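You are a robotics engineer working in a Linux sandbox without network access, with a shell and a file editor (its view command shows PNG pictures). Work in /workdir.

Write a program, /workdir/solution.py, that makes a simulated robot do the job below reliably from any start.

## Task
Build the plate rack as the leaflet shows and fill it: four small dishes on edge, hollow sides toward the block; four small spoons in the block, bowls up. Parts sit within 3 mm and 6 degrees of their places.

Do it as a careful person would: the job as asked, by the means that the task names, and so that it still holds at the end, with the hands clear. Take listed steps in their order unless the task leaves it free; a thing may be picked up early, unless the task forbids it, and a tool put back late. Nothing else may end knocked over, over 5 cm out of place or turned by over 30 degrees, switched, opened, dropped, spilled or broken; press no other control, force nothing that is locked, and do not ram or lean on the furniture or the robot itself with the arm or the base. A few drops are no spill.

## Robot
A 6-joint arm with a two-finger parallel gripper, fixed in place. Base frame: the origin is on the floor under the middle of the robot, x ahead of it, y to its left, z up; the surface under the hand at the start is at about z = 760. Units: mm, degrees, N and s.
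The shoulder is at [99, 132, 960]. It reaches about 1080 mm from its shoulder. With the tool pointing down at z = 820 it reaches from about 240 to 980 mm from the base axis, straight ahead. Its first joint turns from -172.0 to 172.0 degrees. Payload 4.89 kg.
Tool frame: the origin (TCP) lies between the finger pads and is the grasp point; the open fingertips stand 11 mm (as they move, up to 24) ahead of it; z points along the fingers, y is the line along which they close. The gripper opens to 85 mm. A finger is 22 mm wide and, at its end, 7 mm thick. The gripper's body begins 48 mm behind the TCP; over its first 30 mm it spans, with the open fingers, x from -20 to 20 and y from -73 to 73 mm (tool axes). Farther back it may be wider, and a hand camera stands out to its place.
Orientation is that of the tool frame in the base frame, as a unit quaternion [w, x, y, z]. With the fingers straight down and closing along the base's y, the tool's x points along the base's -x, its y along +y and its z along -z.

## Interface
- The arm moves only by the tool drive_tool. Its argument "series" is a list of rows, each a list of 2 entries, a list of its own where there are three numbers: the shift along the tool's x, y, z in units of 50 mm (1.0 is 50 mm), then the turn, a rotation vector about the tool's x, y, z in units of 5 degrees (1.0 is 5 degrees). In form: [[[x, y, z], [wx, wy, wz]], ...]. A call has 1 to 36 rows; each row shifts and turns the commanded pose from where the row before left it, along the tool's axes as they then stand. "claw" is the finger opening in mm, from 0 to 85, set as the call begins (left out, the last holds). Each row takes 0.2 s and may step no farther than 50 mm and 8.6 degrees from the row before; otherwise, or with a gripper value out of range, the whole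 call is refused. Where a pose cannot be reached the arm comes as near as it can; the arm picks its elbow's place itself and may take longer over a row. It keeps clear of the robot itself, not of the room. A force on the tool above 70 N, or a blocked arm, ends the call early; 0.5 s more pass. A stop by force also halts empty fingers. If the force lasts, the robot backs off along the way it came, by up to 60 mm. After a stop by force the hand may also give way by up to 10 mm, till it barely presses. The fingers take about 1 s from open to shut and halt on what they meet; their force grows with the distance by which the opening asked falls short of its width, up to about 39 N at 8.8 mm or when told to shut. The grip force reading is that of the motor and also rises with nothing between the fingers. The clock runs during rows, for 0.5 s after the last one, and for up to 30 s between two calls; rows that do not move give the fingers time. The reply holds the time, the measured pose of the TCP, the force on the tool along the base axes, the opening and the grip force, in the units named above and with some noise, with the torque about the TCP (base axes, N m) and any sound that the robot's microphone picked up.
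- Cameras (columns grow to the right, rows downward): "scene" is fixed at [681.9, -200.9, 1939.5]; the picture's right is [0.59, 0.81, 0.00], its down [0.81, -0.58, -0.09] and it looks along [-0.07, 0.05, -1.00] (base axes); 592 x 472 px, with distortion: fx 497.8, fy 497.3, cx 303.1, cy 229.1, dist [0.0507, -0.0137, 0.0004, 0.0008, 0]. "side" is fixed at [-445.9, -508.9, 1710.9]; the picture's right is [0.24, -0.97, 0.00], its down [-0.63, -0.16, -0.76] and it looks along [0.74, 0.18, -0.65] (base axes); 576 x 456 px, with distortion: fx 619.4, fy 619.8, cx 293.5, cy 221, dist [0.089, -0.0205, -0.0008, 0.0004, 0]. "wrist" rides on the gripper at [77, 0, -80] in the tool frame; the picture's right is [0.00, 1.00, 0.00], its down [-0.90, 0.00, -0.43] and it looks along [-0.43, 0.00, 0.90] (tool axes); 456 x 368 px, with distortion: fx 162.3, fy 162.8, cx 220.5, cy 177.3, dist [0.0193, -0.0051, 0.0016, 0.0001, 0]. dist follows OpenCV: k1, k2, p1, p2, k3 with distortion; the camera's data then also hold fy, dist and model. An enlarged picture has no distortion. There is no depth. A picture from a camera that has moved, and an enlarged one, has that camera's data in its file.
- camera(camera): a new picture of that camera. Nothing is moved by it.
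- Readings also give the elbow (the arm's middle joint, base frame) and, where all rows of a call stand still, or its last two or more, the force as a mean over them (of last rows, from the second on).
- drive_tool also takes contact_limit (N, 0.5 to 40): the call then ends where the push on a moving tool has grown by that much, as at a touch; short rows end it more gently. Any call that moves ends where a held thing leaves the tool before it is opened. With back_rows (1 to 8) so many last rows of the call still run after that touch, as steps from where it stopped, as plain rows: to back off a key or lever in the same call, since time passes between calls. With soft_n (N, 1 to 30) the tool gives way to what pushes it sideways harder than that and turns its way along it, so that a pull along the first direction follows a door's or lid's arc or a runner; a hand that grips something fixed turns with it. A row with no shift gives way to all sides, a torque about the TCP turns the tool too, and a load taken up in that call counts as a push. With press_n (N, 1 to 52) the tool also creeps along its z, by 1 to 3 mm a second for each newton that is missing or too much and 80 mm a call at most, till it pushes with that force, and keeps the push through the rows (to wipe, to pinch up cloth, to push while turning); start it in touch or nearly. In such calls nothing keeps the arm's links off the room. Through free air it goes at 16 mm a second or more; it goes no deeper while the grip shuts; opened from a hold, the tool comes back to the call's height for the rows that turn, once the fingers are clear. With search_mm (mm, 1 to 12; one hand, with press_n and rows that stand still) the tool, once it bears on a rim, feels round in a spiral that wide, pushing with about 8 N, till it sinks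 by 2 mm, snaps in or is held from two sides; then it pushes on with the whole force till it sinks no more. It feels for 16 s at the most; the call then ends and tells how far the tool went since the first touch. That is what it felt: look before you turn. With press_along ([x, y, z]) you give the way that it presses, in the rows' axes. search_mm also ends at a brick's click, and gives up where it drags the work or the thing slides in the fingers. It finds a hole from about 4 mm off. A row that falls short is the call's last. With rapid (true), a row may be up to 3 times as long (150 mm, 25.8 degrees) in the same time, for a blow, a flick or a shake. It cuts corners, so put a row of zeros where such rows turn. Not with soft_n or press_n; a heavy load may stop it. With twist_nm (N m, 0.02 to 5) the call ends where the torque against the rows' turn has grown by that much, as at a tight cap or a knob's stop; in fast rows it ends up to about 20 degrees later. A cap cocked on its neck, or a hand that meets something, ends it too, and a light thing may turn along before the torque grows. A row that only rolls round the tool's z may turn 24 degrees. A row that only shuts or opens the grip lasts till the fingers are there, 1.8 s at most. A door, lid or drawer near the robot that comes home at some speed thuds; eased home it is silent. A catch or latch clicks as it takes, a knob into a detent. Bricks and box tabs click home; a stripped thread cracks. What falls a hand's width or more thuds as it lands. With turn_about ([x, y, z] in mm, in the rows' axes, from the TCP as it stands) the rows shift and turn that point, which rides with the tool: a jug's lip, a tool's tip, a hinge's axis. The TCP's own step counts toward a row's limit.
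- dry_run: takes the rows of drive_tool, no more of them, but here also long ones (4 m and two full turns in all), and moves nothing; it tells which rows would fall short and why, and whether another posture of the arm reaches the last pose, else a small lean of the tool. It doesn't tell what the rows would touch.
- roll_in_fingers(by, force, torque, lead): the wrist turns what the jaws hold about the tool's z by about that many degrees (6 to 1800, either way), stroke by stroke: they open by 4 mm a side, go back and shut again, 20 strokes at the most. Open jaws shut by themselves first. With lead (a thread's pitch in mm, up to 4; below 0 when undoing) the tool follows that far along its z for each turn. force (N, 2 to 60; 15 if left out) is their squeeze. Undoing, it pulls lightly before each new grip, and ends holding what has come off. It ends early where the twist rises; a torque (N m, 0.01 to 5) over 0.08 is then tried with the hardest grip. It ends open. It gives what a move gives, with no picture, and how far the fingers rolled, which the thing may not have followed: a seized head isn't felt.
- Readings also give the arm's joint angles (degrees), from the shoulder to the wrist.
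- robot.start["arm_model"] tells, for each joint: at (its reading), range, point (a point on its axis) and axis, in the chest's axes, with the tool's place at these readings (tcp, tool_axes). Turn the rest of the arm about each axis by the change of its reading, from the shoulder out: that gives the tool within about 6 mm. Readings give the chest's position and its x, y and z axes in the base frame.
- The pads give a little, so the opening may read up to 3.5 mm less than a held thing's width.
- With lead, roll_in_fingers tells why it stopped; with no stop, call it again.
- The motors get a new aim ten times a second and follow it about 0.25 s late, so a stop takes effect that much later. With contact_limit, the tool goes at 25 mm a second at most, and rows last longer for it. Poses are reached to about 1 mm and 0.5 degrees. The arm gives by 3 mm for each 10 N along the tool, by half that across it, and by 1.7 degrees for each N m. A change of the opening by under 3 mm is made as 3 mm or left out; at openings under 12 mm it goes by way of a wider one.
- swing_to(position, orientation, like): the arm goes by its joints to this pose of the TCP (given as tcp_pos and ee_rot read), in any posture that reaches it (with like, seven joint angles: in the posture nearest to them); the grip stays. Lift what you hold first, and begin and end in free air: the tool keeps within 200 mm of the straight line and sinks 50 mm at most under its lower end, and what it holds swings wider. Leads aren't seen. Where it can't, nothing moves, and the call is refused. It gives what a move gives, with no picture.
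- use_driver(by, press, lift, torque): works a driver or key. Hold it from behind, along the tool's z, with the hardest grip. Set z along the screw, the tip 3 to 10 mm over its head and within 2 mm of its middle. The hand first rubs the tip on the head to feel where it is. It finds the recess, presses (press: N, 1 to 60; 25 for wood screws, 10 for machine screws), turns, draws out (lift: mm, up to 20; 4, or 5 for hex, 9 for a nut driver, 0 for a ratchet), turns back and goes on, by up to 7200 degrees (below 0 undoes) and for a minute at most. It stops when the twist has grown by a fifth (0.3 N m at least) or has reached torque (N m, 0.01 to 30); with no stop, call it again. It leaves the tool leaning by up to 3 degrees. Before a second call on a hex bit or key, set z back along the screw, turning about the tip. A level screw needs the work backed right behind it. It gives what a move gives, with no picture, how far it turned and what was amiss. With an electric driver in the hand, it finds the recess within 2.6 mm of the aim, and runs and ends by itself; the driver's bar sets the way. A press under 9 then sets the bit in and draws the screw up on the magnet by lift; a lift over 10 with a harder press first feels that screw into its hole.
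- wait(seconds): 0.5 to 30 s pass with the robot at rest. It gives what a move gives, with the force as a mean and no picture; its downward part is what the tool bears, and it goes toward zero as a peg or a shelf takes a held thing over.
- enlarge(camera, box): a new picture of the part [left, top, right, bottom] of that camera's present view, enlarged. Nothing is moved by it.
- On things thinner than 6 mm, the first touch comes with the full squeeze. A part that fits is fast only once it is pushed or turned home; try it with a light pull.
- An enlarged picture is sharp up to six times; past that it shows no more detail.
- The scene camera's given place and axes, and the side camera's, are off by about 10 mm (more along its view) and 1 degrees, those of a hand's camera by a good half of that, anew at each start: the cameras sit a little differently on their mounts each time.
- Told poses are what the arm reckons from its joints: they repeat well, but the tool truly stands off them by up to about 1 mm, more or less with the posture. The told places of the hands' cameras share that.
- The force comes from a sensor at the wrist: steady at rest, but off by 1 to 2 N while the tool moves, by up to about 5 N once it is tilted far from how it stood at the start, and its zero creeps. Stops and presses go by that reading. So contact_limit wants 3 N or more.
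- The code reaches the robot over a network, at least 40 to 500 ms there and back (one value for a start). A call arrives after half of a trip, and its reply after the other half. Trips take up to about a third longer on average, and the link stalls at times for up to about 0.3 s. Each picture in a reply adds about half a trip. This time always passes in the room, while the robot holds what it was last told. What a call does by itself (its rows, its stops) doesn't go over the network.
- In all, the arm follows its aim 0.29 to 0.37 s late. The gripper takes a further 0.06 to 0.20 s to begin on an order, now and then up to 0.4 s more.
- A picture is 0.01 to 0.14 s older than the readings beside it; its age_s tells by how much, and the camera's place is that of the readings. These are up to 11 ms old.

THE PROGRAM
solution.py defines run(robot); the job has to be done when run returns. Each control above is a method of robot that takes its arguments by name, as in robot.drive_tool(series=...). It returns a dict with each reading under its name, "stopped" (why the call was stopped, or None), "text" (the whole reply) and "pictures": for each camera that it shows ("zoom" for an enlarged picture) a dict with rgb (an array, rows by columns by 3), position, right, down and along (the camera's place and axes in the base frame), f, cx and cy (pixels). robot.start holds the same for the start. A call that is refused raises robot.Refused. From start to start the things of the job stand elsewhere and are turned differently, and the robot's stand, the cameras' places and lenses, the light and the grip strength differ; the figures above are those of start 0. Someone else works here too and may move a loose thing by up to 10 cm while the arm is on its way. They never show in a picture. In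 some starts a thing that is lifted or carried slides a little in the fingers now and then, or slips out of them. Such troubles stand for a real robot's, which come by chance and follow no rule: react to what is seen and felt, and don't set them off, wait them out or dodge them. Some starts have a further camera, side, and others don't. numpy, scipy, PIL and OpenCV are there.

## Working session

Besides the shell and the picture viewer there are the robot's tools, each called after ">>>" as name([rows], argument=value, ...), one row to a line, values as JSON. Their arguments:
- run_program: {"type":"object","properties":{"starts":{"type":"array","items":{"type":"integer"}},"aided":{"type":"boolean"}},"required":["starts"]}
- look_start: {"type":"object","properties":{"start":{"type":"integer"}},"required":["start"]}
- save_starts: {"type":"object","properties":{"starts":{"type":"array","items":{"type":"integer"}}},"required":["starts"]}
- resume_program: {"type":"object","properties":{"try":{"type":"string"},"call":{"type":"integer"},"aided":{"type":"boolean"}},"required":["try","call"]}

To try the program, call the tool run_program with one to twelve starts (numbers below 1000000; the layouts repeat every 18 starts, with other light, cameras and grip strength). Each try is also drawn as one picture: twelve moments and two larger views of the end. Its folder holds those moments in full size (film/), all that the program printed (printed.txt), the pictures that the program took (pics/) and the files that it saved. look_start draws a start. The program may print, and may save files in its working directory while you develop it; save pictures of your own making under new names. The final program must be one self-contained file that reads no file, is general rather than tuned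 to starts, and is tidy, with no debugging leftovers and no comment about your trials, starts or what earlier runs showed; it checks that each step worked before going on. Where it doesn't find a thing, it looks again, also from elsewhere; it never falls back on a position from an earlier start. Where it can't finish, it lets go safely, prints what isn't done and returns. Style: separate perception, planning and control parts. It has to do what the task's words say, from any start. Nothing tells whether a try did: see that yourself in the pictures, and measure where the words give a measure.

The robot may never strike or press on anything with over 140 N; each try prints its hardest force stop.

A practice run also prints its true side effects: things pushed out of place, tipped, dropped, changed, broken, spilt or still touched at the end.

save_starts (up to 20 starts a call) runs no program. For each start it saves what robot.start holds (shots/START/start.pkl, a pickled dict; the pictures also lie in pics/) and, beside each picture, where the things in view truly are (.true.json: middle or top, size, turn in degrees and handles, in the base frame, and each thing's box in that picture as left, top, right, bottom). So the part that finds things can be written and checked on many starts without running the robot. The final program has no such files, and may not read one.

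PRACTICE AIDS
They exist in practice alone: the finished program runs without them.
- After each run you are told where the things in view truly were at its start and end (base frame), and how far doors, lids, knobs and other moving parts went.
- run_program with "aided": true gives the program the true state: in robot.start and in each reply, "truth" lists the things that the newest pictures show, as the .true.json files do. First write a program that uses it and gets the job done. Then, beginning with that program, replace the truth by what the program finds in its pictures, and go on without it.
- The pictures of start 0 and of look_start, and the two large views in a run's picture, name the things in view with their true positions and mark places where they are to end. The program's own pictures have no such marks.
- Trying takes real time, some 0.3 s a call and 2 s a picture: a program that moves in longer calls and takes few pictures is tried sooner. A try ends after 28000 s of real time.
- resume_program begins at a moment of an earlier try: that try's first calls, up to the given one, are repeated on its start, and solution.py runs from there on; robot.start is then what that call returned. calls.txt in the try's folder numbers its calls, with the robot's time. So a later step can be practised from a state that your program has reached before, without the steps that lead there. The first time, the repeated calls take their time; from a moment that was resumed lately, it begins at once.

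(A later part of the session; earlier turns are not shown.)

>>> run_program(starts=[22,30,32,34,38,39,40,41,42,43], aided=true)

```text
start 22: the program ran to its end; ended at 1602 s after 1200 calls; force stops 0; side effects: none; picture: runs/037_start22/film.png
truly, at the start (base frame, mm): plate rack base middle [650.0, -340.0, 776.0], turned -135.0 degrees; wire divider middle [500.0, -490.0, 833.0], turned -135.0 degrees; wire divider middle [477.0, -513.0, 833.0], turned -135.0 degrees; wire divider middle [454.0, -536.0, 833.0], turned -135.0 degrees; wire divider middle [432.0, -558.0, 833.0], turned -135.0 degrees; wire divider middle [409.0, -581.0, 833.0], turned -135.0 degrees; small steel dish middle [926.0, 21.0, 777.0], turned 43.0 degrees; small steel dish middle [804.0, -92.0, 777.0], turned 43.0 degrees; small steel dish middle [1085.0, -74.0, 777.0], turned -145.0 degrees; small steel dish middle [957.0, -231.0, 777.0], turned 52.0 degrees; spoon block middle [491.0, -296.0, 790.0], turned 101.0 degrees; small steel spoon middle [353.0, -570.0, 778.0], turned -135.0 degrees; small steel spoon middle [331.0, -593.0, 778.0], turned -135.0 degrees; small steel spoon middle [308.0, -615.0, 778.0], turned -135.0 degrees; small steel spoon middle [286.0, -638.0, 778.0], turned -135.0 degrees
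truly, at the end (base frame, mm): plate rack base middle [651.0, -339.0, 776.0], turned -135.0 degrees; wire divider middle [740.0, -251.0, 831.0], turned -135.0 degrees; wire divider middle [719.0, -271.0, 831.0], turned 45.0 degrees; wire divider middle [697.0, -294.0, 831.0], turned -135.0 degrees; wire divider middle [676.0, -315.0, 831.0], turned -135.0 degrees; wire divider middle [655.0, -336.0, 831.0], turned -135.0 degrees; small steel dish middle [926.0, 21.0, 777.0], turned 43.0 degrees; small steel dish middle [804.0, -92.0, 777.0], turned 43.0 degrees; small steel dish middle [1085.0, -74.0, 777.0], turned -145.0 degrees; small steel dish middle [957.0, -231.0, 777.0], turned 52.0 degrees; spoon block middle [615.0, -204.0, 790.0], turned 135.0 degrees; small steel spoon middle [353.0, -570.0, 778.0], turned -135.0 degrees; small steel spoon middle [331.0, -593.0, 778.0], turned -135.0 degrees; small steel spoon middle [308.0, -615.0, 778.0], turned -135.0 degrees; small steel spoon middle [285.0, -638.0, 778.0], turned -135.0 degrees; plate rack leaflet middle [732.0, -520.0, 893.0], turned -135.0 degrees
t283 DROP made at [ 526. -464.  936.]
t283 Divider: the arm was stopped: the held thing left the tool (made).
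t593 Divider: the base has moved.
t1059 Block: none can be taken.
t1194 Block: none can be taken.
t1329 Block: none can be taken.
t1463 Block: none can be taken.
t1597 Block: none can be taken.
t1602 Not done, since a block could not be set in. Not on the rack: 1 x block, 4 x dish, 4 x spoon.

start 30: the program ran to its end; ended at 2170 s after 1400 calls; force stops 0; side effects: none; picture: runs/037_start30/film.png
truly, at the start (base frame, mm): plate rack base middle [452.0, -272.0, 776.0], turned -130.0 degrees; wire divider middle [323.0, -455.0, 833.0], turned -135.0 degrees; wire divider middle [300.0, -478.0, 833.0], turned -135.0 degrees; wire divider middle [278.0, -500.0, 833.0], turned -135.0 degrees; wire divider middle [255.0, -523.0, 833.0], turned -135.0 degrees; wire divider middle [232.0, -545.0, 833.0], turned -135.0 degrees; small steel dish middle [767.0, 39.0, 777.0], turned 44.0 degrees; small steel dish middle [647.0, -76.0, 777.0], turned 44.0 degrees; small steel dish middle [890.0, -91.0, 777.0], turned 44.0 degrees; small steel dish middle [762.0, -195.0, 777.0], turned 44.0 degrees; spoon block middle [216.0, -383.0, 798.0], turned -36.0 degrees; small steel spoon middle [177.0, -535.0, 778.0], turned -135.0 degrees; small steel spoon middle [154.0, -557.0, 778.0], turned -135.0 degrees; small steel spoon middle [132.0, -580.0, 778.0], turned -135.0 degrees; small steel spoon middle [109.0, -603.0, 778.0], turned -135.0 degrees; large blue board middle [765.0, -78.0, 764.0], turned -136.0 degrees
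truly, at the end (base frame, mm): plate rack base middle [453.0, -270.0, 776.0], turned -131.0 degrees; wire divider middle [516.0, -198.0, 831.0], turned 49.0 degrees; wire divider middle [537.0, -173.0, 831.0], turned -131.0 degrees; wire divider middle [497.0, -219.0, 831.0], turned -131.0 degrees; wire divider middle [477.0, -243.0, 831.0], turned -131.0 degrees; wire divider middle [459.0, -264.0, 831.0], turned -131.0 degrees; small steel dish middle [767.0, 39.0, 777.0], turned 44.0 degrees; small steel dish middle [647.0, -76.0, 777.0], turned 44.0 degrees; small steel dish middle [890.0, -91.0, 777.0], turned 44.0 degrees; small steel dish middle [762.0, -195.0, 777.0], turned 44.0 degrees; spoon block middle [407.0, -136.0, 790.0], turned -40.0 degrees; small steel spoon middle [177.0, -535.0, 778.0], turned -135.0 degrees; small steel spoon middle [154.0, -557.0, 778.0], turned -135.0 degrees; small steel spoon middle [132.0, -580.0, 778.0], turned -135.0 degrees; small steel spoon middle [109.0, -603.0, 778.0], turned -135.0 degrees
t240 DROP made at [ 336. -440.  951.]
t240 Divider: the arm was stopped: the held thing left the tool (made).
t530 Divider: it does not go in.
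t642 Divider: the base has moved.
t968 Divider: no way was found to carry it.
t1553 Block: none can be taken.
t1701 Block: none can be taken.
t1855 Block: none can be taken.
t2010 Block: none can be taken.
t2164 Block: none can be taken.
t2170 Not done, since a block could not be set in. Not on the rack: 1 x block, 4 x dish, 4 x spoon.

start 32: the program ran to its end; ended at 5580 s after 3468 calls; force stops 0; side effects: none; picture: runs/037_start32/film.png
truly, at the start (base frame, mm): plate rack base middle [571.0, -263.0, 776.0], turned -138.0 degrees; wire divider middle [429.0, -420.0, 833.0], turned -135.0 degrees; wire divider middle [406.0, -442.0, 833.0], turned -135.0 degrees; wire divider middle [384.0, -465.0, 833.0], turned -135.0 degrees; wire divider middle [361.0, -487.0, 833.0], turned -135.0 degrees; wire divider middle [338.0, -510.0, 833.0], turned -135.0 degrees; small steel dish middle [825.0, 89.0, 777.0], turned 49.0 degrees; small steel dish middle [717.0, -37.0, 777.0], turned 49.0 degrees; small steel dish middle [1008.0, 22.0, 777.0], turned -136.0 degrees; small steel dish middle [843.0, -145.0, 777.0], turned 49.0 degrees; spoon block middle [332.0, -323.0, 798.0], turned -40.0 degrees; small steel spoon middle [283.0, -499.0, 778.0], turned -135.0 degrees; small steel spoon middle [260.0, -522.0, 778.0], turned -135.0 degrees; small steel spoon middle [238.0, -545.0, 778.0], turned -135.0 degrees; small steel spoon middle [215.0, -567.0, 778.0], turned -135.0 degrees; small blue board middle [315.0, -477.0, 771.0], turned -135.0 degrees
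truly, at the end (base frame, mm): plate rack base middle [569.0, -260.0, 776.0], turned -140.0 degrees; wire divider middle [668.0, -179.0, 831.0], turned -140.0 degrees; wire divider middle [644.0, -198.0, 831.0], turned 40.0 degrees; wire divider middle [617.0, -221.0, 831.0], turned -140.0 degrees; wire divider middle [598.0, -237.0, 831.0], turned -140.0 degrees; wire divider middle [573.0, -257.0, 831.0], turned -140.0 degrees; small steel dish middle [659.0, -185.0, 850.0], turned 134.0 degrees; small steel dish middle [590.0, -243.0, 849.0], turned -50.0 degrees; small steel dish middle [1008.0, 22.0, 777.0], turned -136.0 degrees; small steel dish middle [634.0, -203.0, 850.0], turned -49.0 degrees; spoon block middle [500.0, -318.0, 810.0], turned 39.0 degrees; small steel spoon middle [478.0, -396.0, 762.0], turned -134.0 degrees; small steel spoon middle [511.0, -331.0, 864.0], turned -141.0 degrees; small steel spoon middle [490.0, -305.0, 864.0], turned -141.0 degrees; small steel spoon middle [529.0, -355.0, 864.0], turned -140.0 degrees; small blue board middle [315.0, -477.0, 771.0], turned -135.0 degrees
t324 DROP made at [ 633. -211.  949.]
t324 Divider: the arm was stopped: the held thing left the tool (made).
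t1119 Dish: it does not come up.
t1444 Dish: it does not come up.
t1652 Dish: it does not come up.
t1862 Dish: it does not come up.
t2074 Dish: it does not come up.
t2269 Dish: it does not come up.
t2269 SKIP a dish could not be set in
t2348 Dish: it does not come up.
t2536 Dish: it does not come up.
t2725 Dish: it does not come up.
t2899 Dish: it does not come up.
t3083 Dish: it does not come up.
t3426 DROP made at [762. 145. 936.]
t3426 Dish: the arm was stopped: the held thing left the tool (made).
t3608 Dish: it does not come up.
t3776 Dish: it does not come up.
t3962 Dish: it does not come up.
t4257 DROP made at [ 451. -384.  938.]
t4257 Spoon: the arm was stopped: the held thing left the tool (made).
t4839 Spoon: none can be taken.
t5067 Spoon: none can be taken.
t5237 Spoon: none can be taken.
t5405 Spoon: none can be taken.
t5572 Spoon: none can be taken.
t5572 SKIP a spoon could not be set in

start 34: the program ran to its end; ended at 3200 s after 2239 calls; force stops 0; side effects: none; picture: runs/037_start34/film.png
truly, at the start (base frame, mm): plate rack base middle [625.0, -332.0, 776.0], turned -134.0 degrees; wire divider middle [500.0, -490.0, 833.0], turned -135.0 degrees; wire divider middle [477.0, -513.0, 833.0], turned -135.0 degrees; wire divider middle [454.0, -536.0, 833.0], turned -135.0 degrees; wire divider middle [432.0, -558.0, 833.0], turned -135.0 degrees; wire divider middle [409.0, -581.0, 833.0], turned -135.0 degrees; small steel dish middle [928.0, 7.0, 777.0], turned 37.0 degrees; small steel dish middle [795.0, -93.0, 777.0], turned 37.0 degrees; small steel dish middle [1028.0, -126.0, 777.0], turned 37.0 degrees; small steel dish middle [954.0, -294.0, 775.0], turned -147.0 degrees; spoon block middle [373.0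, -443.0, 798.0], turned -45.0 degrees; small steel spoon middle [354.0, -570.0, 778.0], turned -135.0 degrees; small steel spoon middle [331.0, -593.0, 778.0], turned -135.0 degrees; small steel spoon middle [308.0, -615.0, 778.0], turned -135.0 degrees; small steel spoon middle [286.0, -638.0, 778.0], turned -135.0 degrees; small blue board middle [385.0, -548.0, 771.0], turned -135.0 degrees
truly, at the end (base frame, mm): plate rack base middle [623.0, -332.0, 776.0], turned -135.0 degrees; wire divider middle [715.0, -242.0, 831.0], turned -135.0 degrees; wire divider middle [693.0, -263.0, 831.0], turned -135.0 degrees; wire divider middle [672.0, -284.0, 831.0], turned -135.0 degrees; wire divider middle [651.0, -305.0, 831.0], turned -135.0 degrees; wire divider middle [625.0, -331.0, 831.0], turned -135.0 degrees; small steel dish middle [706.0, -249.0, 850.0], turned -43.0 degrees; small steel dish middle [643.0, -316.0, 850.0], turned -44.0 degrees; small steel dish middle [685.0, -271.0, 849.0], turned -47.0 degrees; small steel dish middle [664.0, -292.0, 849.0], turned 136.0 degrees; spoon block middle [559.0, -395.0, 810.0], turned 44.0 degrees; small steel spoon middle [590.0, -426.0, 864.0], turned 45.0 degrees; small steel spoon middle [572.0, -409.0, 864.0], turned -136.0 degrees; small steel spoon middle [550.0, -387.0, 864.0], turned -136.0 degrees; small steel spoon middle [530.0, -365.0, 864.0], turned -136.0 degrees; plate rack leaflet middle [732.0, -520.0, 893.0], turned -135.0 degrees
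t194 DROP made at [ 620. -350.  955.]
t194 Divider: the arm was stopped: the held thing left the tool (made).
t679 Divider: the arm was stopped: stopped in row 5: the held thing left the tool; the commanded pose is now the measured one.
t1106 DROP made at [ 720.  -78. 1006.]
t1106 Dish: the arm was stopped: the held thing left the tool (made).
t1726 DROP made at [ 500. -468.  934.]
t1726 Spoon: the arm was stopped: the held thing left the tool (made).
t2139 Spoon: one is not in its place.
t2380 Spoon: none can be taken.
t2619 Spoon: none can be taken.
t2781 Spoon: none can be taken.
t2942 Spoon: none can be taken.
t2942 SKIP a spoon could not be set in
t2993 Spoon: it is not in the fingers as it should be.

start 38: the program ran to its end; ended at 1804 s after 1253 calls; force stops 0; side effects: none; picture: runs/037_start38/film.png
truly, at the start (base frame, mm): plate rack base middle [526.0, -202.0, 776.0], turned -144.0 degrees; wire divider middle [394.0, -384.0, 833.0], turned -135.0 degrees; wire divider middle [371.0, -407.0, 833.0], turned -135.0 degrees; wire divider middle [348.0, -429.0, 833.0], turned -135.0 degrees; wire divider middle [326.0, -452.0, 833.0], turned -135.0 degrees; wire divider middle [303.0, -475.0, 833.0], turned -135.0 degrees; small steel dish middle [800.0, 118.0, 777.0], turned 45.0 degrees; small steel dish middle [683.0, 0.0, 777.0], turned 45.0 degrees; small steel dish middle [1005.0, 10.0, 777.0], turned -126.0 degrees; small steel dish middle [859.0, -168.0, 777.0], turned 48.0 degrees; spoon block middle [267.0, -337.0, 798.0], turned -45.0 degrees; small steel spoon middle [248.0, -464.0, 778.0], turned -135.0 degrees; small steel spoon middle [225.0, -487.0, 778.0], turned -135.0 degrees; small steel spoon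 middle [202.0, -509.0, 778.0], turned -135.0 degrees; small steel spoon middle [180.0, -532.0, 778.0], turned -135.0 degrees; large blue board middle [801.0, 0.0, 764.0], turned -135.0 degrees
truly, at the end (base frame, mm): plate rack base middle [526.0, -203.0, 776.0], turned -144.0 degrees; wire divider middle [630.0, -128.0, 831.0], turned -144.0 degrees; wire divider middle [606.0, -146.0, 831.0], turned -144.0 degrees; wire divider middle [581.0, -163.0, 831.0], turned 36.0 degrees; wire divider middle [557.0, -181.0, 831.0], turned -144.0 degrees; wire divider middle [530.0, -200.0, 831.0], turned -145.0 degrees; small steel dish middle [596.0, -152.0, 849.0], turned -52.0 degrees; small steel dish middle [546.0, -186.0, 850.0], turned -51.0 degrees; small steel dish middle [620.0, -135.0, 849.0], turned 126.0 degrees; small steel dish middle [571.0, -169.0, 849.0], turned -51.0 degrees; spoon block middle [453.0, -255.0, 810.0], turned 36.0 degrees; small steel spoon middle [477.0, -289.0, 864.0], turned 37.0 degrees; small steel spoon middle [446.0, -246.0, 864.0], turned -144.0 degrees; small steel spoon middle [429.0, -222.0, 864.0], turned -144.0 degrees; small steel spoon middle [464.0, -270.0, 864.0], turned -144.0 degrees; plate rack leaflet middle [617.0, -425.0, 893.0], turned -136.0 degrees
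t357 DROP made at [ 411. -359.  956.]
t357 Divider: the arm was stopped: the held thing left the tool (made).
t1324 DROP made at [ 355. -375.  938.]
t1324 Spoon: the arm was stopped: the held thing left the tool (made).

start 39: the program ran to its end; ended at 632 s after 493 calls; force stops 0; side effects: none; picture: runs/037_start39/film.png
truly, at the start (base frame, mm): plate rack base middle [544.0, -233.0, 776.0], turned -135.0 degrees; wire divider middle [394.0, -384.0, 833.0], turned -135.0 degrees; wire divider middle [371.0, -407.0, 833.0], turned -135.0 degrees; wire divider middle [348.0, -429.0, 833.0], turned -135.0 degrees; wire divider middle [326.0, -452.0, 833.0], turned -135.0 degrees; wire divider middle [303.0, -475.0, 833.0], turned -135.0 degrees; small steel dish middle [811.0, 118.0, 777.0], turned 46.0 degrees; small steel dish middle [696.0, -1.0, 777.0], turned 46.0 degrees; small steel dish middle [986.0, -35.0, 777.0], turned -113.0 degrees; small steel dish middle [838.0, -145.0, 777.0], turned 53.0 degrees; spoon block middle [342.0, -253.0, 796.0], turned -66.0 degrees; small steel spoon middle [248.0, -464.0, 778.0], turned -135.0 degrees; small steel spoon middle [225.0, -487.0, 778.0], turned -135.0 degrees; small steel spoon middle [202.0, -509.0, 778.0], turned -135.0 degrees; small steel spoon middle [180.0, -532.0, 778.0], turned -135.0 degrees; plate rack leaflet middle [626.0, -413.0, 893.0], turned -135.0 degrees
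truly, at the end (base frame, mm): plate rack base middle [545.0, -234.0, 776.0], turned -135.0 degrees; wire divider middle [632.0, -147.0, 831.0], turned -135.0 degrees; wire divider middle [357.0, -421.0, 844.0], turned -135.0 degrees; wire divider middle [347.0, -431.0, 833.0], turned -135.0 degrees; wire divider middle [325.0, -452.0, 833.0], turned -135.0 degrees; wire divider middle [303.0, -475.0, 833.0], turned -135.0 degrees; small steel dish middle [811.0, 118.0, 777.0], turned 46.0 degrees; small steel dish middle [696.0, -1.0, 777.0], turned 46.0 degrees; small steel dish middle [986.0, -35.0, 777.0], turned -113.0 degrees; small steel dish middle [838.0, -145.0, 777.0], turned 53.0 degrees; spoon block middle [342.0, -253.0, 796.0], turned -66.0 degrees; small steel spoon middle [248.0, -464.0, 778.0], turned -135.0 degrees; small steel spoon middle [225.0, -487.0, 778.0], turned -135.0 degrees; small steel spoon middle [202.0, -509.0, 778.0], turned -135.0 degrees; small steel spoon middle [180.0, -532.0, 778.0], turned -135.0 degrees; small blue board middle [279.0, -442.0, 771.0], turned -135.0 degrees
t265 Divider: it met something on its way in.
t303 Divider: it met something on its way in.
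t341 Divider: it met something on its way in.
t486 Divider: one is not where it was seen.
t628 Divider: one is not where it was seen.
t632 Not done, since a divider could not be set in. Not on the rack: 4 x divider, 1 x block, 4 x dish, 4 x spoon.

start 40: the program ran to its end; ended at 2245 s after 1240 calls; force stops 0; side effects: none; picture: runs/037_start40/film.png
truly, at the start (base frame, mm): plate rack base middle [651.0, -339.0, 776.0], turned -135.0 degrees; wire divider middle [500.0, -490.0, 833.0], turned -135.0 degrees; wire divider middle [477.0, -513.0, 833.0], turned -135.0 degrees; wire divider middle [454.0, -536.0, 833.0], turned -135.0 degrees; wire divider middle [432.0, -558.0, 833.0], turned -135.0 degrees; wire divider middle [409.0, -581.0, 833.0], turned -135.0 degrees; small steel dish middle [926.0, 21.0, 777.0], turned 43.0 degrees; small steel dish middle [804.0, -92.0, 777.0], turned 43.0 degrees; small steel dish middle [1085.0, -74.0, 777.0], turned -145.0 degrees; small steel dish middle [957.0, -231.0, 777.0], turned 52.0 degrees; spoon block middle [491.0, -296.0, 790.0], turned 101.0 degrees; small steel spoon middle [354.0, -570.0, 778.0], turned -135.0 degrees; small steel spoon middle [331.0, -593.0, 778.0], turned -135.0 degrees; small steel spoon middle [308.0, -615.0, 778.0], turned -135.0 degrees; small steel spoon middle [286.0, -638.0, 778.0], turned -135.0 degrees; large blue board middle [921.0, -96.0, 764.0], turned -137.0 degrees
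truly, at the end (base frame, mm): plate rack base middle [650.0, -339.0, 776.0], turned -135.0 degrees; wire divider middle [739.0, -251.0, 831.0], turned -135.0 degrees; wire divider middle [718.0, -272.0, 831.0], turned 45.0 degrees; wire divider middle [697.0, -294.0, 831.0], turned -135.0 degrees; wire divider middle [675.0, -315.0, 831.0], turned -135.0 degrees; wire divider middle [653.0, -337.0, 831.0], turned -135.0 degrees; small steel dish middle [926.0, 21.0, 777.0], turned 43.0 degrees; small steel dish middle [804.0, -92.0, 777.0], turned 43.0 degrees; small steel dish middle [1085.0, -74.0, 777.0], turned -145.0 degrees; small steel dish middle [957.0, -231.0, 777.0], turned 52.0 degrees; spoon block middle [614.0, -204.0, 790.0], turned 135.0 degrees; small steel spoon middle [354.0, -570.0, 778.0], turned -135.0 degrees; small steel spoon middle [331.0, -593.0, 778.0], turned -135.0 degrees; small steel spoon middle [308.0, -615.0, 778.0], turned -135.0 degrees; small steel spoon middle [286.0, -638.0, 778.0], turned -135.0 degrees; plate rack leaflet middle [732.0, -520.0, 893.0], turned -135.0 degrees
t373 DROP made at [ 550. -441.  957.]
t373 Divider: the arm was stopped: the held thing left the tool (made).
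t1176 Divider: the arm was stopped: stopped in row 6: the held thing left the tool; the commanded pose is now the measured one.
t1497 Block: none can be taken.
t1682 Block: none can be taken.
t1866 Block: none can be taken.
t2053 Block: none can be taken.
t2238 Block: none can be taken.
t2244 Not done, since a block could not be set in. Not on the rack: 1 x block, 4 x dish, 4 x spoon.

start 41: the program ran to its end; ended at 2195 s after 1419 calls; force stops 0; side effects: none; picture: runs/037_start41/film.png
truly, at the start (base frame, mm): plate rack base middle [644.0, -330.0, 776.0], turned -137.0 degrees; wire divider middle [500.0, -490.0, 833.0], turned -135.0 degrees; wire divider middle [477.0, -513.0, 833.0], turned -135.0 degrees; wire divider middle [454.0, -536.0, 833.0], turned -135.0 degrees; wire divider middle [432.0, -558.0, 833.0], turned -135.0 degrees; wire divider middle [409.0, -581.0, 833.0], turned -135.0 degrees; small steel dish middle [929.0, 10.0, 777.0], turned 46.0 degrees; small steel dish middle [814.0, -109.0, 777.0], turned 46.0 degrees; small steel dish middle [1048.0, -105.0, 777.0], turned 46.0 degrees; small steel dish middle [985.0, -289.0, 776.0], turned -141.0 degrees; spoon block middle [381.0, -416.0, 798.0], turned 162.0 degrees; small steel spoon middle [354.0, -570.0, 778.0], turned -135.0 degrees; small steel spoon middle [331.0, -593.0, 778.0], turned -135.0 degrees; small steel spoon middle [308.0, -615.0, 778.0], turned -135.0 degrees; small steel spoon middle [286.0, -638.0, 778.0], turned -135.0 degrees; small blue board middle [385.0, -548.0, 771.0], turned -135.0 degrees
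truly, at the end (base frame, mm): plate rack base middle [652.0, -338.0, 776.0], turned -140.0 degrees; wire divider middle [749.0, -255.0, 831.0], turned -140.0 degrees; wire divider middle [727.0, -275.0, 831.0], turned -140.0 degrees; wire divider middle [704.0, -295.0, 831.0], turned -140.0 degrees; wire divider middle [681.0, -313.0, 831.0], turned 40.0 degrees; wire divider middle [653.0, -337.0, 831.0], turned -140.0 degrees; small steel dish middle [717.0, -281.0, 850.0], turned -47.0 degrees; small steel dish middle [674.0, -323.0, 850.0], turned -51.0 degrees; small steel dish middle [739.0, -261.0, 850.0], turned -49.0 degrees; small steel dish middle [694.0, -300.0, 850.0], turned 132.0 degrees; spoon block middle [583.0, -396.0, 810.0], turned -140.0 degrees; small steel spoon middle [615.0, -433.0, 864.0], turned -140.0 degrees; small steel spoon middle [594.0, -410.0, 864.0], turned -140.0 degrees; small steel spoon middle [572.0, -382.0, 864.0], turned 42.0 degrees; small steel spoon middle [556.0, -364.0, 864.0], turned -140.0 degrees; plate rack leaflet middle [732.0, -520.0, 893.0], turned -135.0 degrees
t410 Divider: it met something on its way in.
t547 Divider: it does not go in.
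t745 DROP made at [ 558. -435.  936.]
t745 Divider: the arm was stopped: the held thing left the tool (made).
t1894 DROP made at [ 413. -513.  978.]
t1894 Spoon: the arm was stopped: the held thing left the tool (made).

start 42: the program ran to its end; ended at 1520 s after 1200 calls; force stops 0; side effects: none; picture: runs/037_start42/film.png
truly, at the start (base frame, mm): plate rack base middle [509.0, -269.0, 776.0], turned -135.0 degrees; wire divider middle [358.0, -420.0, 833.0], turned -135.0 degrees; wire divider middle [336.0, -442.0, 833.0], turned -135.0 degrees; wire divider middle [313.0, -465.0, 833.0], turned -135.0 degrees; wire divider middle [290.0, -487.0, 833.0], turned -135.0 degrees; wire divider middle [268.0, -510.0, 833.0], turned -135.0 degrees; small steel dish middle [765.0, 74.0, 777.0], turned 45.0 degrees; small steel dish middle [648.0, -44.0, 777.0], turned 45.0 degrees; small steel dish middle [938.0, -47.0, 777.0], turned 80.0 degrees; small steel dish middle [798.0, -208.0, 777.0], turned -124.0 degrees; spoon block middle [344.0, -240.0, 790.0], turned 110.0 degrees; small steel spoon middle [212.0, -499.0, 778.0], turned -135.0 degrees; small steel spoon middle [190.0, -522.0, 778.0], turned -135.0 degrees; small steel spoon middle [167.0, -545.0, 778.0], turned -135.0 degrees; small steel spoon middle [144.0, -567.0, 778.0], turned -135.0 degrees; small blue board middle [244.0, -477.0, 771.0], turned -135.0 degrees
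truly, at the end (base frame, mm): plate rack base middle [492.0, -274.0, 776.0], turned -135.0 degrees; wire divider middle [581.0, -186.0, 831.0], turned -136.0 degrees; wire divider middle [560.0, -208.0, 831.0], turned -135.0 degrees; wire divider middle [538.0, -230.0, 831.0], turned -136.0 degrees; wire divider middle [515.0, -252.0, 831.0], turned -135.0 degrees; wire divider middle [494.0, -272.0, 831.0], turned -135.0 degrees; small steel dish middle [765.0, 74.0, 777.0], turned 45.0 degrees; small steel dish middle [648.0, -44.0, 777.0], turned 45.0 degrees; small steel dish middle [938.0, -47.0, 777.0], turned 80.0 degrees; small steel dish middle [798.0, -208.0, 777.0], turned -124.0 degrees; spoon block middle [473.0, -133.0, 790.0], turned 135.0 degrees; small steel spoon middle [212.0, -499.0, 778.0], turned -135.0 degrees; small steel spoon middle [190.0, -522.0, 778.0], turned -135.0 degrees; small steel spoon middle [167.0, -545.0, 778.0], turned -135.0 degrees; small steel spoon middle [144.0, -567.0, 778.0], turned -135.0 degrees
t187 DROP made at [ 593. -184.  929.]
t187 Divider: the arm was stopped: the held thing left the tool (made).
t402 Divider: the arm was stopped: stopped in row 16: the held thing left the tool; the commanded pose is now the measured one.
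t1017 Block: none can be taken.
t1138 Block: none can be taken.
t1264 Block: none can be taken.
t1389 Block: none can be taken.
t1515 Block: none can be taken.
t1520 Not done, since a block could not be set in. Not on the rack: 1 x block, 4 x dish, 4 x spoon.

start 43: the program ran to its end; ended at 1230 s after 766 calls; force stops 0; side effects: none; picture: runs/037_start43/film.png
truly, at the start (base frame, mm): plate rack base middle [580.0, -269.0, 776.0], turned -135.0 degrees; wire divider middle [429.0, -420.0, 833.0], turned -135.0 degrees; wire divider middle [406.0, -442.0, 833.0], turned -135.0 degrees; wire divider middle [384.0, -465.0, 833.0], turned -135.0 degrees; wire divider middle [361.0, -487.0, 833.0], turned -135.0 degrees; wire divider middle [338.0, -510.0, 833.0], turned -135.0 degrees; small steel dish middle [852.0, 81.0, 777.0], turned 40.0 degrees; small steel dish middle [724.0, -25.0, 777.0], turned 40.0 degrees; small steel dish middle [1025.0, -78.0, 777.0], turned -34.0 degrees; small steel dish middle [831.0, -153.0, 777.0], turned 40.0 degrees; spoon block middle [315.0, -332.0, 798.0], turned -64.0 degrees; small steel spoon middle [283.0, -499.0, 778.0], turned -135.0 degrees; small steel spoon middle [260.0, -522.0, 778.0], turned -135.0 degrees; small steel spoon middle [238.0, -545.0, 778.0], turned -135.0 degrees; small steel spoon middle [215.0, -567.0, 778.0], turned -135.0 degrees; large blue board middle [841.0, -36.0, 764.0], turned -140.0 degrees
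truly, at the end (base frame, mm): plate rack base middle [580.0, -269.0, 776.0], turned -135.0 degrees; wire divider middle [666.0, -183.0, 831.0], turned -135.0 degrees; wire divider middle [647.0, -202.0, 831.0], turned -135.0 degrees; wire divider middle [628.0, -221.0, 831.0], turned -135.0 degrees; wire divider middle [607.0, -242.0, 831.0], turned -135.0 degrees; wire divider middle [497.0, -296.0, 783.0], turned -53.0 degrees; small steel dish middle [852.0, 81.0, 777.0], turned 40.0 degrees; small steel dish middle [724.0, -25.0, 777.0], turned 40.0 degrees; small steel dish middle [1025.0, -78.0, 777.0], turned -34.0 degrees; small steel dish middle [831.0, -153.0, 777.0], turned 40.0 degrees; spoon block middle [315.0, -332.0, 798.0], turned -64.0 degrees; small steel spoon middle [283.0, -500.0, 778.0], turned -136.0 degrees; small steel spoon middle [260.0, -522.0, 778.0], turned -135.0 degrees; small steel spoon middle [236.0, -546.0, 778.0], turned -132.0 degrees; small steel spoon middle [215.0, -567.0, 778.0], turned -135.0 degrees; plate rack leaflet middle [661.0, -449.0, 893.0], turned -135.0 degrees
t616 DROP made at [ 363. -485.  953.]
t616 Divider: the arm was stopped: the held thing left the tool (made).
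t881 Divider: the base has moved.
t933 Divider: the base has moved.
t1150 Divider: the base has moved.
t1202 Divider: the base has moved.
t1230 Not done, since a divider could not be set in. Not on the rack: 1 x divider, 1 x block, 4 x dish, 4 x spoon.
```

```bash
cd /workdir; d(){ grep -v "dry run\|no route overlook" runs/$1/debug.txt | awk -v a=$2 -v b=$3 '{t=substr($1,2)+0} t>=a&&t<=b' | cut -c1-${4:-200}; }; declare -f d > dev/d.sh; d 037_start32 1085 1125; d 037_start32 1290 1450; echo; d 037_start39 150 640
```

```text
t1086   fit inspect dish [134, 135] q0.81 n180 [ 0. -0.  1.] [ 1.  2. -0.] [717. -37. 787.] tilt 1
t1090 == take dish w 16.4  merit 21 direct z [ 0.08 -0.74 -0.67] at [-8. 77.  9.]
t1091   fit confirm dish [136] q0.83 n76 [-0.97  1.06 -0.59] [-0.53 -0.62 -0.  ]
t1102   creep True [ 0.52 -0.56 -0.76] F [0.7, -3.7, -1.1]
t1109 grip 7.5 [709.5  40.  797.1] F [0.61, -3.71, 1.19] w 10.4 g 6.7  
t1118 grip 4.4 [709.5  40.  811. ] F [0.97, -3.84, -2.14] w 8.3 g 2.6  
t1119   stop {'contact_limit': 12} [709.3  39.8 826.9] F [0.5, -3.8, -2.5] w 9.9 g 0.5 stopped in row 3: the held thing left the tool; th 
t1119 !! Dish: it does not come up.
t1119 == recover dish w 9.9 #10
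t1123 grip 14.7 [709.3  39.7 827. ] F [0.53, -3.65, -2.44] w 15.1 g 0.1  
t1295   fit inspect dish [162, 163] q0.79 n180 [ 0. -0.  1.] [ 1.  3. -0.] [717. -33. 787.] tilt 1
t1302 == take dish w 16.1  merit 20 direct z [ 0.5  -0.55 -0.67] at [-52.  58.   9.]
t1303   fit confirm dish [164] q0.91 n76 [-1.25  0.54 -0.65] [-0.7  -0.87  0.  ]
t1314   creep True [ 0.58 -0.68 -0.6 ] F [0.9, -2.6, -0.6]
t1316 grip 7.5 [665.3  23.7 797. ] F [1.61, -2.34, 1.14] w 11.2 g 5.3  
t1320 grip 4.4 [665.   23.9 811.9] F [0.7, -2.37, 0.87] w 8.8 g 20.9  
t1324 grip 0 [665.1  23.7 826.8] F [0.69, -2.12, -0.01] w 6.8 g 17.5  
t1329   load [165] q0.61 [ 0.04 -0.09  0.27] [0.15 0.4  0.96]
t1329 == deliver dish w 2.1 
t1343   fit fit_rack 256 [166] q0.65 n256 [ 0.32 -0.19  0.  ] [0.   0.   0.05]
t1344   load [167] q0.49 [-0.02  0.04  0.16] [ 0.08  0.19 -0.44]
t1348   creep True [ 0.71 -0.42  0.04] F [0.1, 0.0, -0.1]
t1351   creep True [0.81 0.38 0.54] F [0.5, -0.3, -0.1]
t1354   creep True [1.02 0.25 0.14] F [-0.3, 0.3, -0.4]
t1362   creep True [0.53 0.64 1.44] F [-0.2, -0.6, -0.2]
t1365   creep True [-0.01  1.04  1.74] F [-0.5, -1.1, 0.1]
t1370   creep True [0.99 0.14 3.24] F [0.1, -0.3, 1.0]
t1370 == release dish w 2.1 
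t1373 grip 12.5 [ 580.8 -251.7  932.5] F [0.35, -0.06, 1.02] w 12.7 g 0.0  
t1402   review dish [168, 169] x--- 0.58 0.17 0.28 0.25
t1402 == pick dish w 12.7 #12
t1416   fit inspect dish [170, 171] q0.78 n180 [ 0. -0.  1.] [1. 2. 0.] [ 843. -145.  787.] tilt 1
t1427 == take dish w 16.1  merit 16 direct z [-0.23 -0.71 -0.67] at [24. 74.  9.]
t1428   fit confirm dish [172] q0.81 n76 [-0.19  1.11 -0.83] [-0.82 -0.03  0.  ]
t1439   creep True [ 0.09 -0.19 -0.1 ] F [0.7, -4.1, -1.6]
t1442 grip 7.5 [867.  -71.3 797.6] F [0.63, -4.81, 1.01] w 10.4 g 4.6  
t1444   stop {'contact_limit': 12} [866.7 -71.1 811.6] F [-0.1, -4.6, -2.4] w 8.1 g 0.2 stopped in row 3: the held thing left the tool; th 
t1444 !! Dish: it does not come up.
t1444 == recover dish w 8.1 #13
t1447 grip 18.1 [866.7 -71.2 811.6] F [-0.02, -4.51, -2.37] w 17.9 g 0.0  

t162   fit inspect divider [25, 26, 27, 28] q0.53 n280 [-1.  0.  0.] [ 0.  0. -0.] [ 392. -387.  894.] tilt 3
t165 == take divider w 19.4  merit 22 direct z [ 0.    0.41 -0.91] at [ 0. -3.  6.]
t166   fit confirm divider [29] q0.67 n65 [ 0.63 -0.32 -0.21] [ 0.06 -0.09 -0.02]
t171   creep True [-0.11  0.12  0.36] F [0.3, -0.5, 0.6]
t173 grip 0 [ 393.3 -385.1  900.3] F [0.25, -0.5, 0.57] w 5.8 g 39.8  
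t177   load [30] q0.59 [ 0.01 -0.11 -0.17] [ 0.02 -0.39 -0.04]
t177 == deliver divider w 5.8 
t183   fit fit_rack 208 [31] q0.78 n204 [0.27 0.27 0.  ] [0.   0.   0.02]
t184   load [32] q0.67 [0.64 0.55 0.01] [ 3.69  0.22 -0.06]
t187   creep True [0.13 0.11 0.4 ] F [-0.2, -0.3, 0.0]
t192   creep True [0.33 0.01 1.5 ] F [-0.2, -0.7, 0.6]
t193   fit load_stays 75 [33] q0.61 n40 [0.16 0.01 0.01] [-0.14 -0.18 -0.24]
t193 == release divider w 5.8 
t196 grip 14 [ 634.9 -143.8  898. ] F [-0.02, -0.45, 0.87] w 14.0 g 0.0  
t199   fit fit_rack 192 [34] q0.82 n188 [0.22 0.46 0.  ] [ 0.    0.   -0.17]
t217   review divider [35, 36] x---- 0.62 0.01 0.13 0.01 0.06
t217 == pick divider w 14.0 #1
t239   fit inspect divider [37, 38, 39, 40] q0.53 n280 [-1.  0. -0.] [0. 0. 0.] [ 369. -410.  895.] tilt 3
t242 == take divider w 20.2  merit 17 direct z [ 0.    0.41 -0.91] at [ 0. -3.  6.]
t243   fit confirm divider [41] q0.68 n65 [ 0.37 -0.18 -0.18] [ 0.08 -0.02  0.09]
t248   creep True [0.35 0.16 0.95] F [0.0, -0.7, 0.8]
t250 grip 0 [ 370.9 -407.9  901.4] F [-0.35, -0.52, 0.67] w 5.8 g 39.9  
t254   load [42] q0.58 [2.72 0.03 0.01] [-0.38 -0.6  -0.01]
t254 == deliver divider w 6.1 
t260   fit fit_rack 192 [43] q0.78 n189 [-0.15 -0.56  0.  ] [ 0.    0.   -0.02]
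t261   load [44] q0.47 [0.41 0.26 0.52] [-0.06  0.15 -0.01]
t265   creep False [-0.16 -0.34  8.48] F [-0.3, -0.9, 1.2]
t265 !! Divider: it met something on its way in.
t265 == recover divider w 6.1 #2
t294   fit fit_rack 192 [48] q0.64 n192 [-0.27 -0.19  0.  ] [0.   0.   0.05]
t294   fit fit_rack 192 [49] q0.67 n192 [ 0.33 -0.13  0.  ] [0. 0. 0.]
t294 == deliver divider w 6.1 
t298   fit fit_rack 192 [50] q0.75 n189 [-0.64  0.46  0.  ] [ 0.    0.   -0.01]
t299   load [51] q0.47 [0.26 0.05 0.12] [ 0.11 -0.06 -0.07]
t303   creep False [-0.41 -0.03  8.78] F [0.1, -0.7, 1.2]
t303 !! Divider: it met something on its way in.
t303 == recover divider w 6.1 #3
t332   fit fit_rack 192 [55] q0.64 n192 [-0.11 -0.34  0.  ] [0.   0.   0.04]
t332   fit fit_rack 192 [56] q0.71 n192 [ 0.05 -0.23  0.  ] [ 0.    0.   -0.02]
t332 == deliver divider w 6.1 
t336   fit fit_rack 192 [57] q0.74 n189 [-0.52  0.34  0.  ] [ 0.    0.   -0.02]
t338   load [58] q0.45 [-0.02  0.17  0.18] [ 0.58  0.13 -0.02]
t341   creep False [-0.21 -0.07  8.79] F [-0.5, -0.4, 0.6]
t341 !! Divider: it met something on its way in.
t341 == recover divider w 6.1 #4
t370   fit fit_rack 192 [62] q0.64 n192 [-0.15 -0.15  0.  ] [0.   0.   0.04]
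t370   fit fit_rack 192 [63] q0.69 n192 [0.23 0.16 0.  ] [ 0.    0.   -0.02]
t383   creep False [ 0.1 -0.4 26.2] F [-0.2, -1.1, 0.9]
t385 grip 14.1 [ 371.  -408.4  927.6] F [-0.3, -0.69, 0.72] w 14.0 g 0.1  
t403   review divider [64, 65] x---- 0.64 0.02 0.12 0.02 0.06
t458   stock 9s dis 0.82(695,-1,785) blo 0.85(343,-250,826) dis 0.79(838,-144,784) dis 0.76(810,117,785) spo 0.82(202,-509,779) spo 0.82(247,-463,779) dis 0.73(987,-34,782) spo 0.78(224,-486,779) spo 
t458   truth (357,-421,844) tilt 18 (347,-431,833) tilt 6 (325,-452,833) tilt 4 (303,-475,833) tilt 4
t458 == pick divider w 85.3 #5
t486   fit inspect divider* [80, 81, 82, 83] q0.21 n316 [4. 0. 8.] [-4.  0.  0.] [ 285. -481.  791.] tilt 81
t486 !! Divider: one is not where it was seen.
t486 == recover divider w 19.4 #6
t489 grip 29.4 [ 346.3 -356.2  919.3] F [0.22, -0.56, 0.42] w 29.5 g 0.0  
t516   fit fit_rack 192 [87] q0.71 n192 [-0.16  0.23  0.  ] [ 0.    0.   -0.01]
t516   fit fit_rack 192 [88] q0.60 n192 [-0.6 -0.2  0. ] [ 0.    0.   -0.02]
t532   review divider [89, 90] x---- 0.65 0.02 0.14 0.02 0.06
t586   stock 9s dis 0.82(695,-1,785) blo 0.84(343,-251,825) dis 0.77(838,-144,783) dis 0.76(810,117,785) dis 0.76(987,-34,782) spo 0.82(202,-509,779) spo 0.82(247,-463,779) spo 0.79(224,-486,779) spo 
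t586   truth (357,-421,844) tilt 18 (347,-431,833) tilt 6 (325,-452,833) tilt 4 (303,-475,833) tilt 4
t586 == pick divider w 85.3 #7
t613   fit inspect divider* [105, 106, 107, 108] q0.21 n316 [ 2.  7. -1.] [-1.  1. -1.] [ 294. -466.  812.] tilt 69
t628   fit inspect divider* [109, 110, 111, 112] q0.22 n316 [  0. -11.  -1.] [17.  0.  1.] [ 303. -484.  777.] tilt 118
t628 !! Divider: one is not where it was seen.
t632 !! Not done, since a divider could not be set in. Not on the rack: 4 x divider, 1 x block, 4 x dish, 4 x spoon.
```

```bash
cd /workdir; python3 dev/tools.py 037_start39 1.3 30 32 42 44 43 51; ls runs/037_start39/film
```

```text
00_0s.png
01_24s.png
02_54s.png
03_88s.png
04_121s.png
05_158s.png
06_198s.png
07_252s.png
08_316s.png
09_423s.png
10_531s.png
11_632s.png
```

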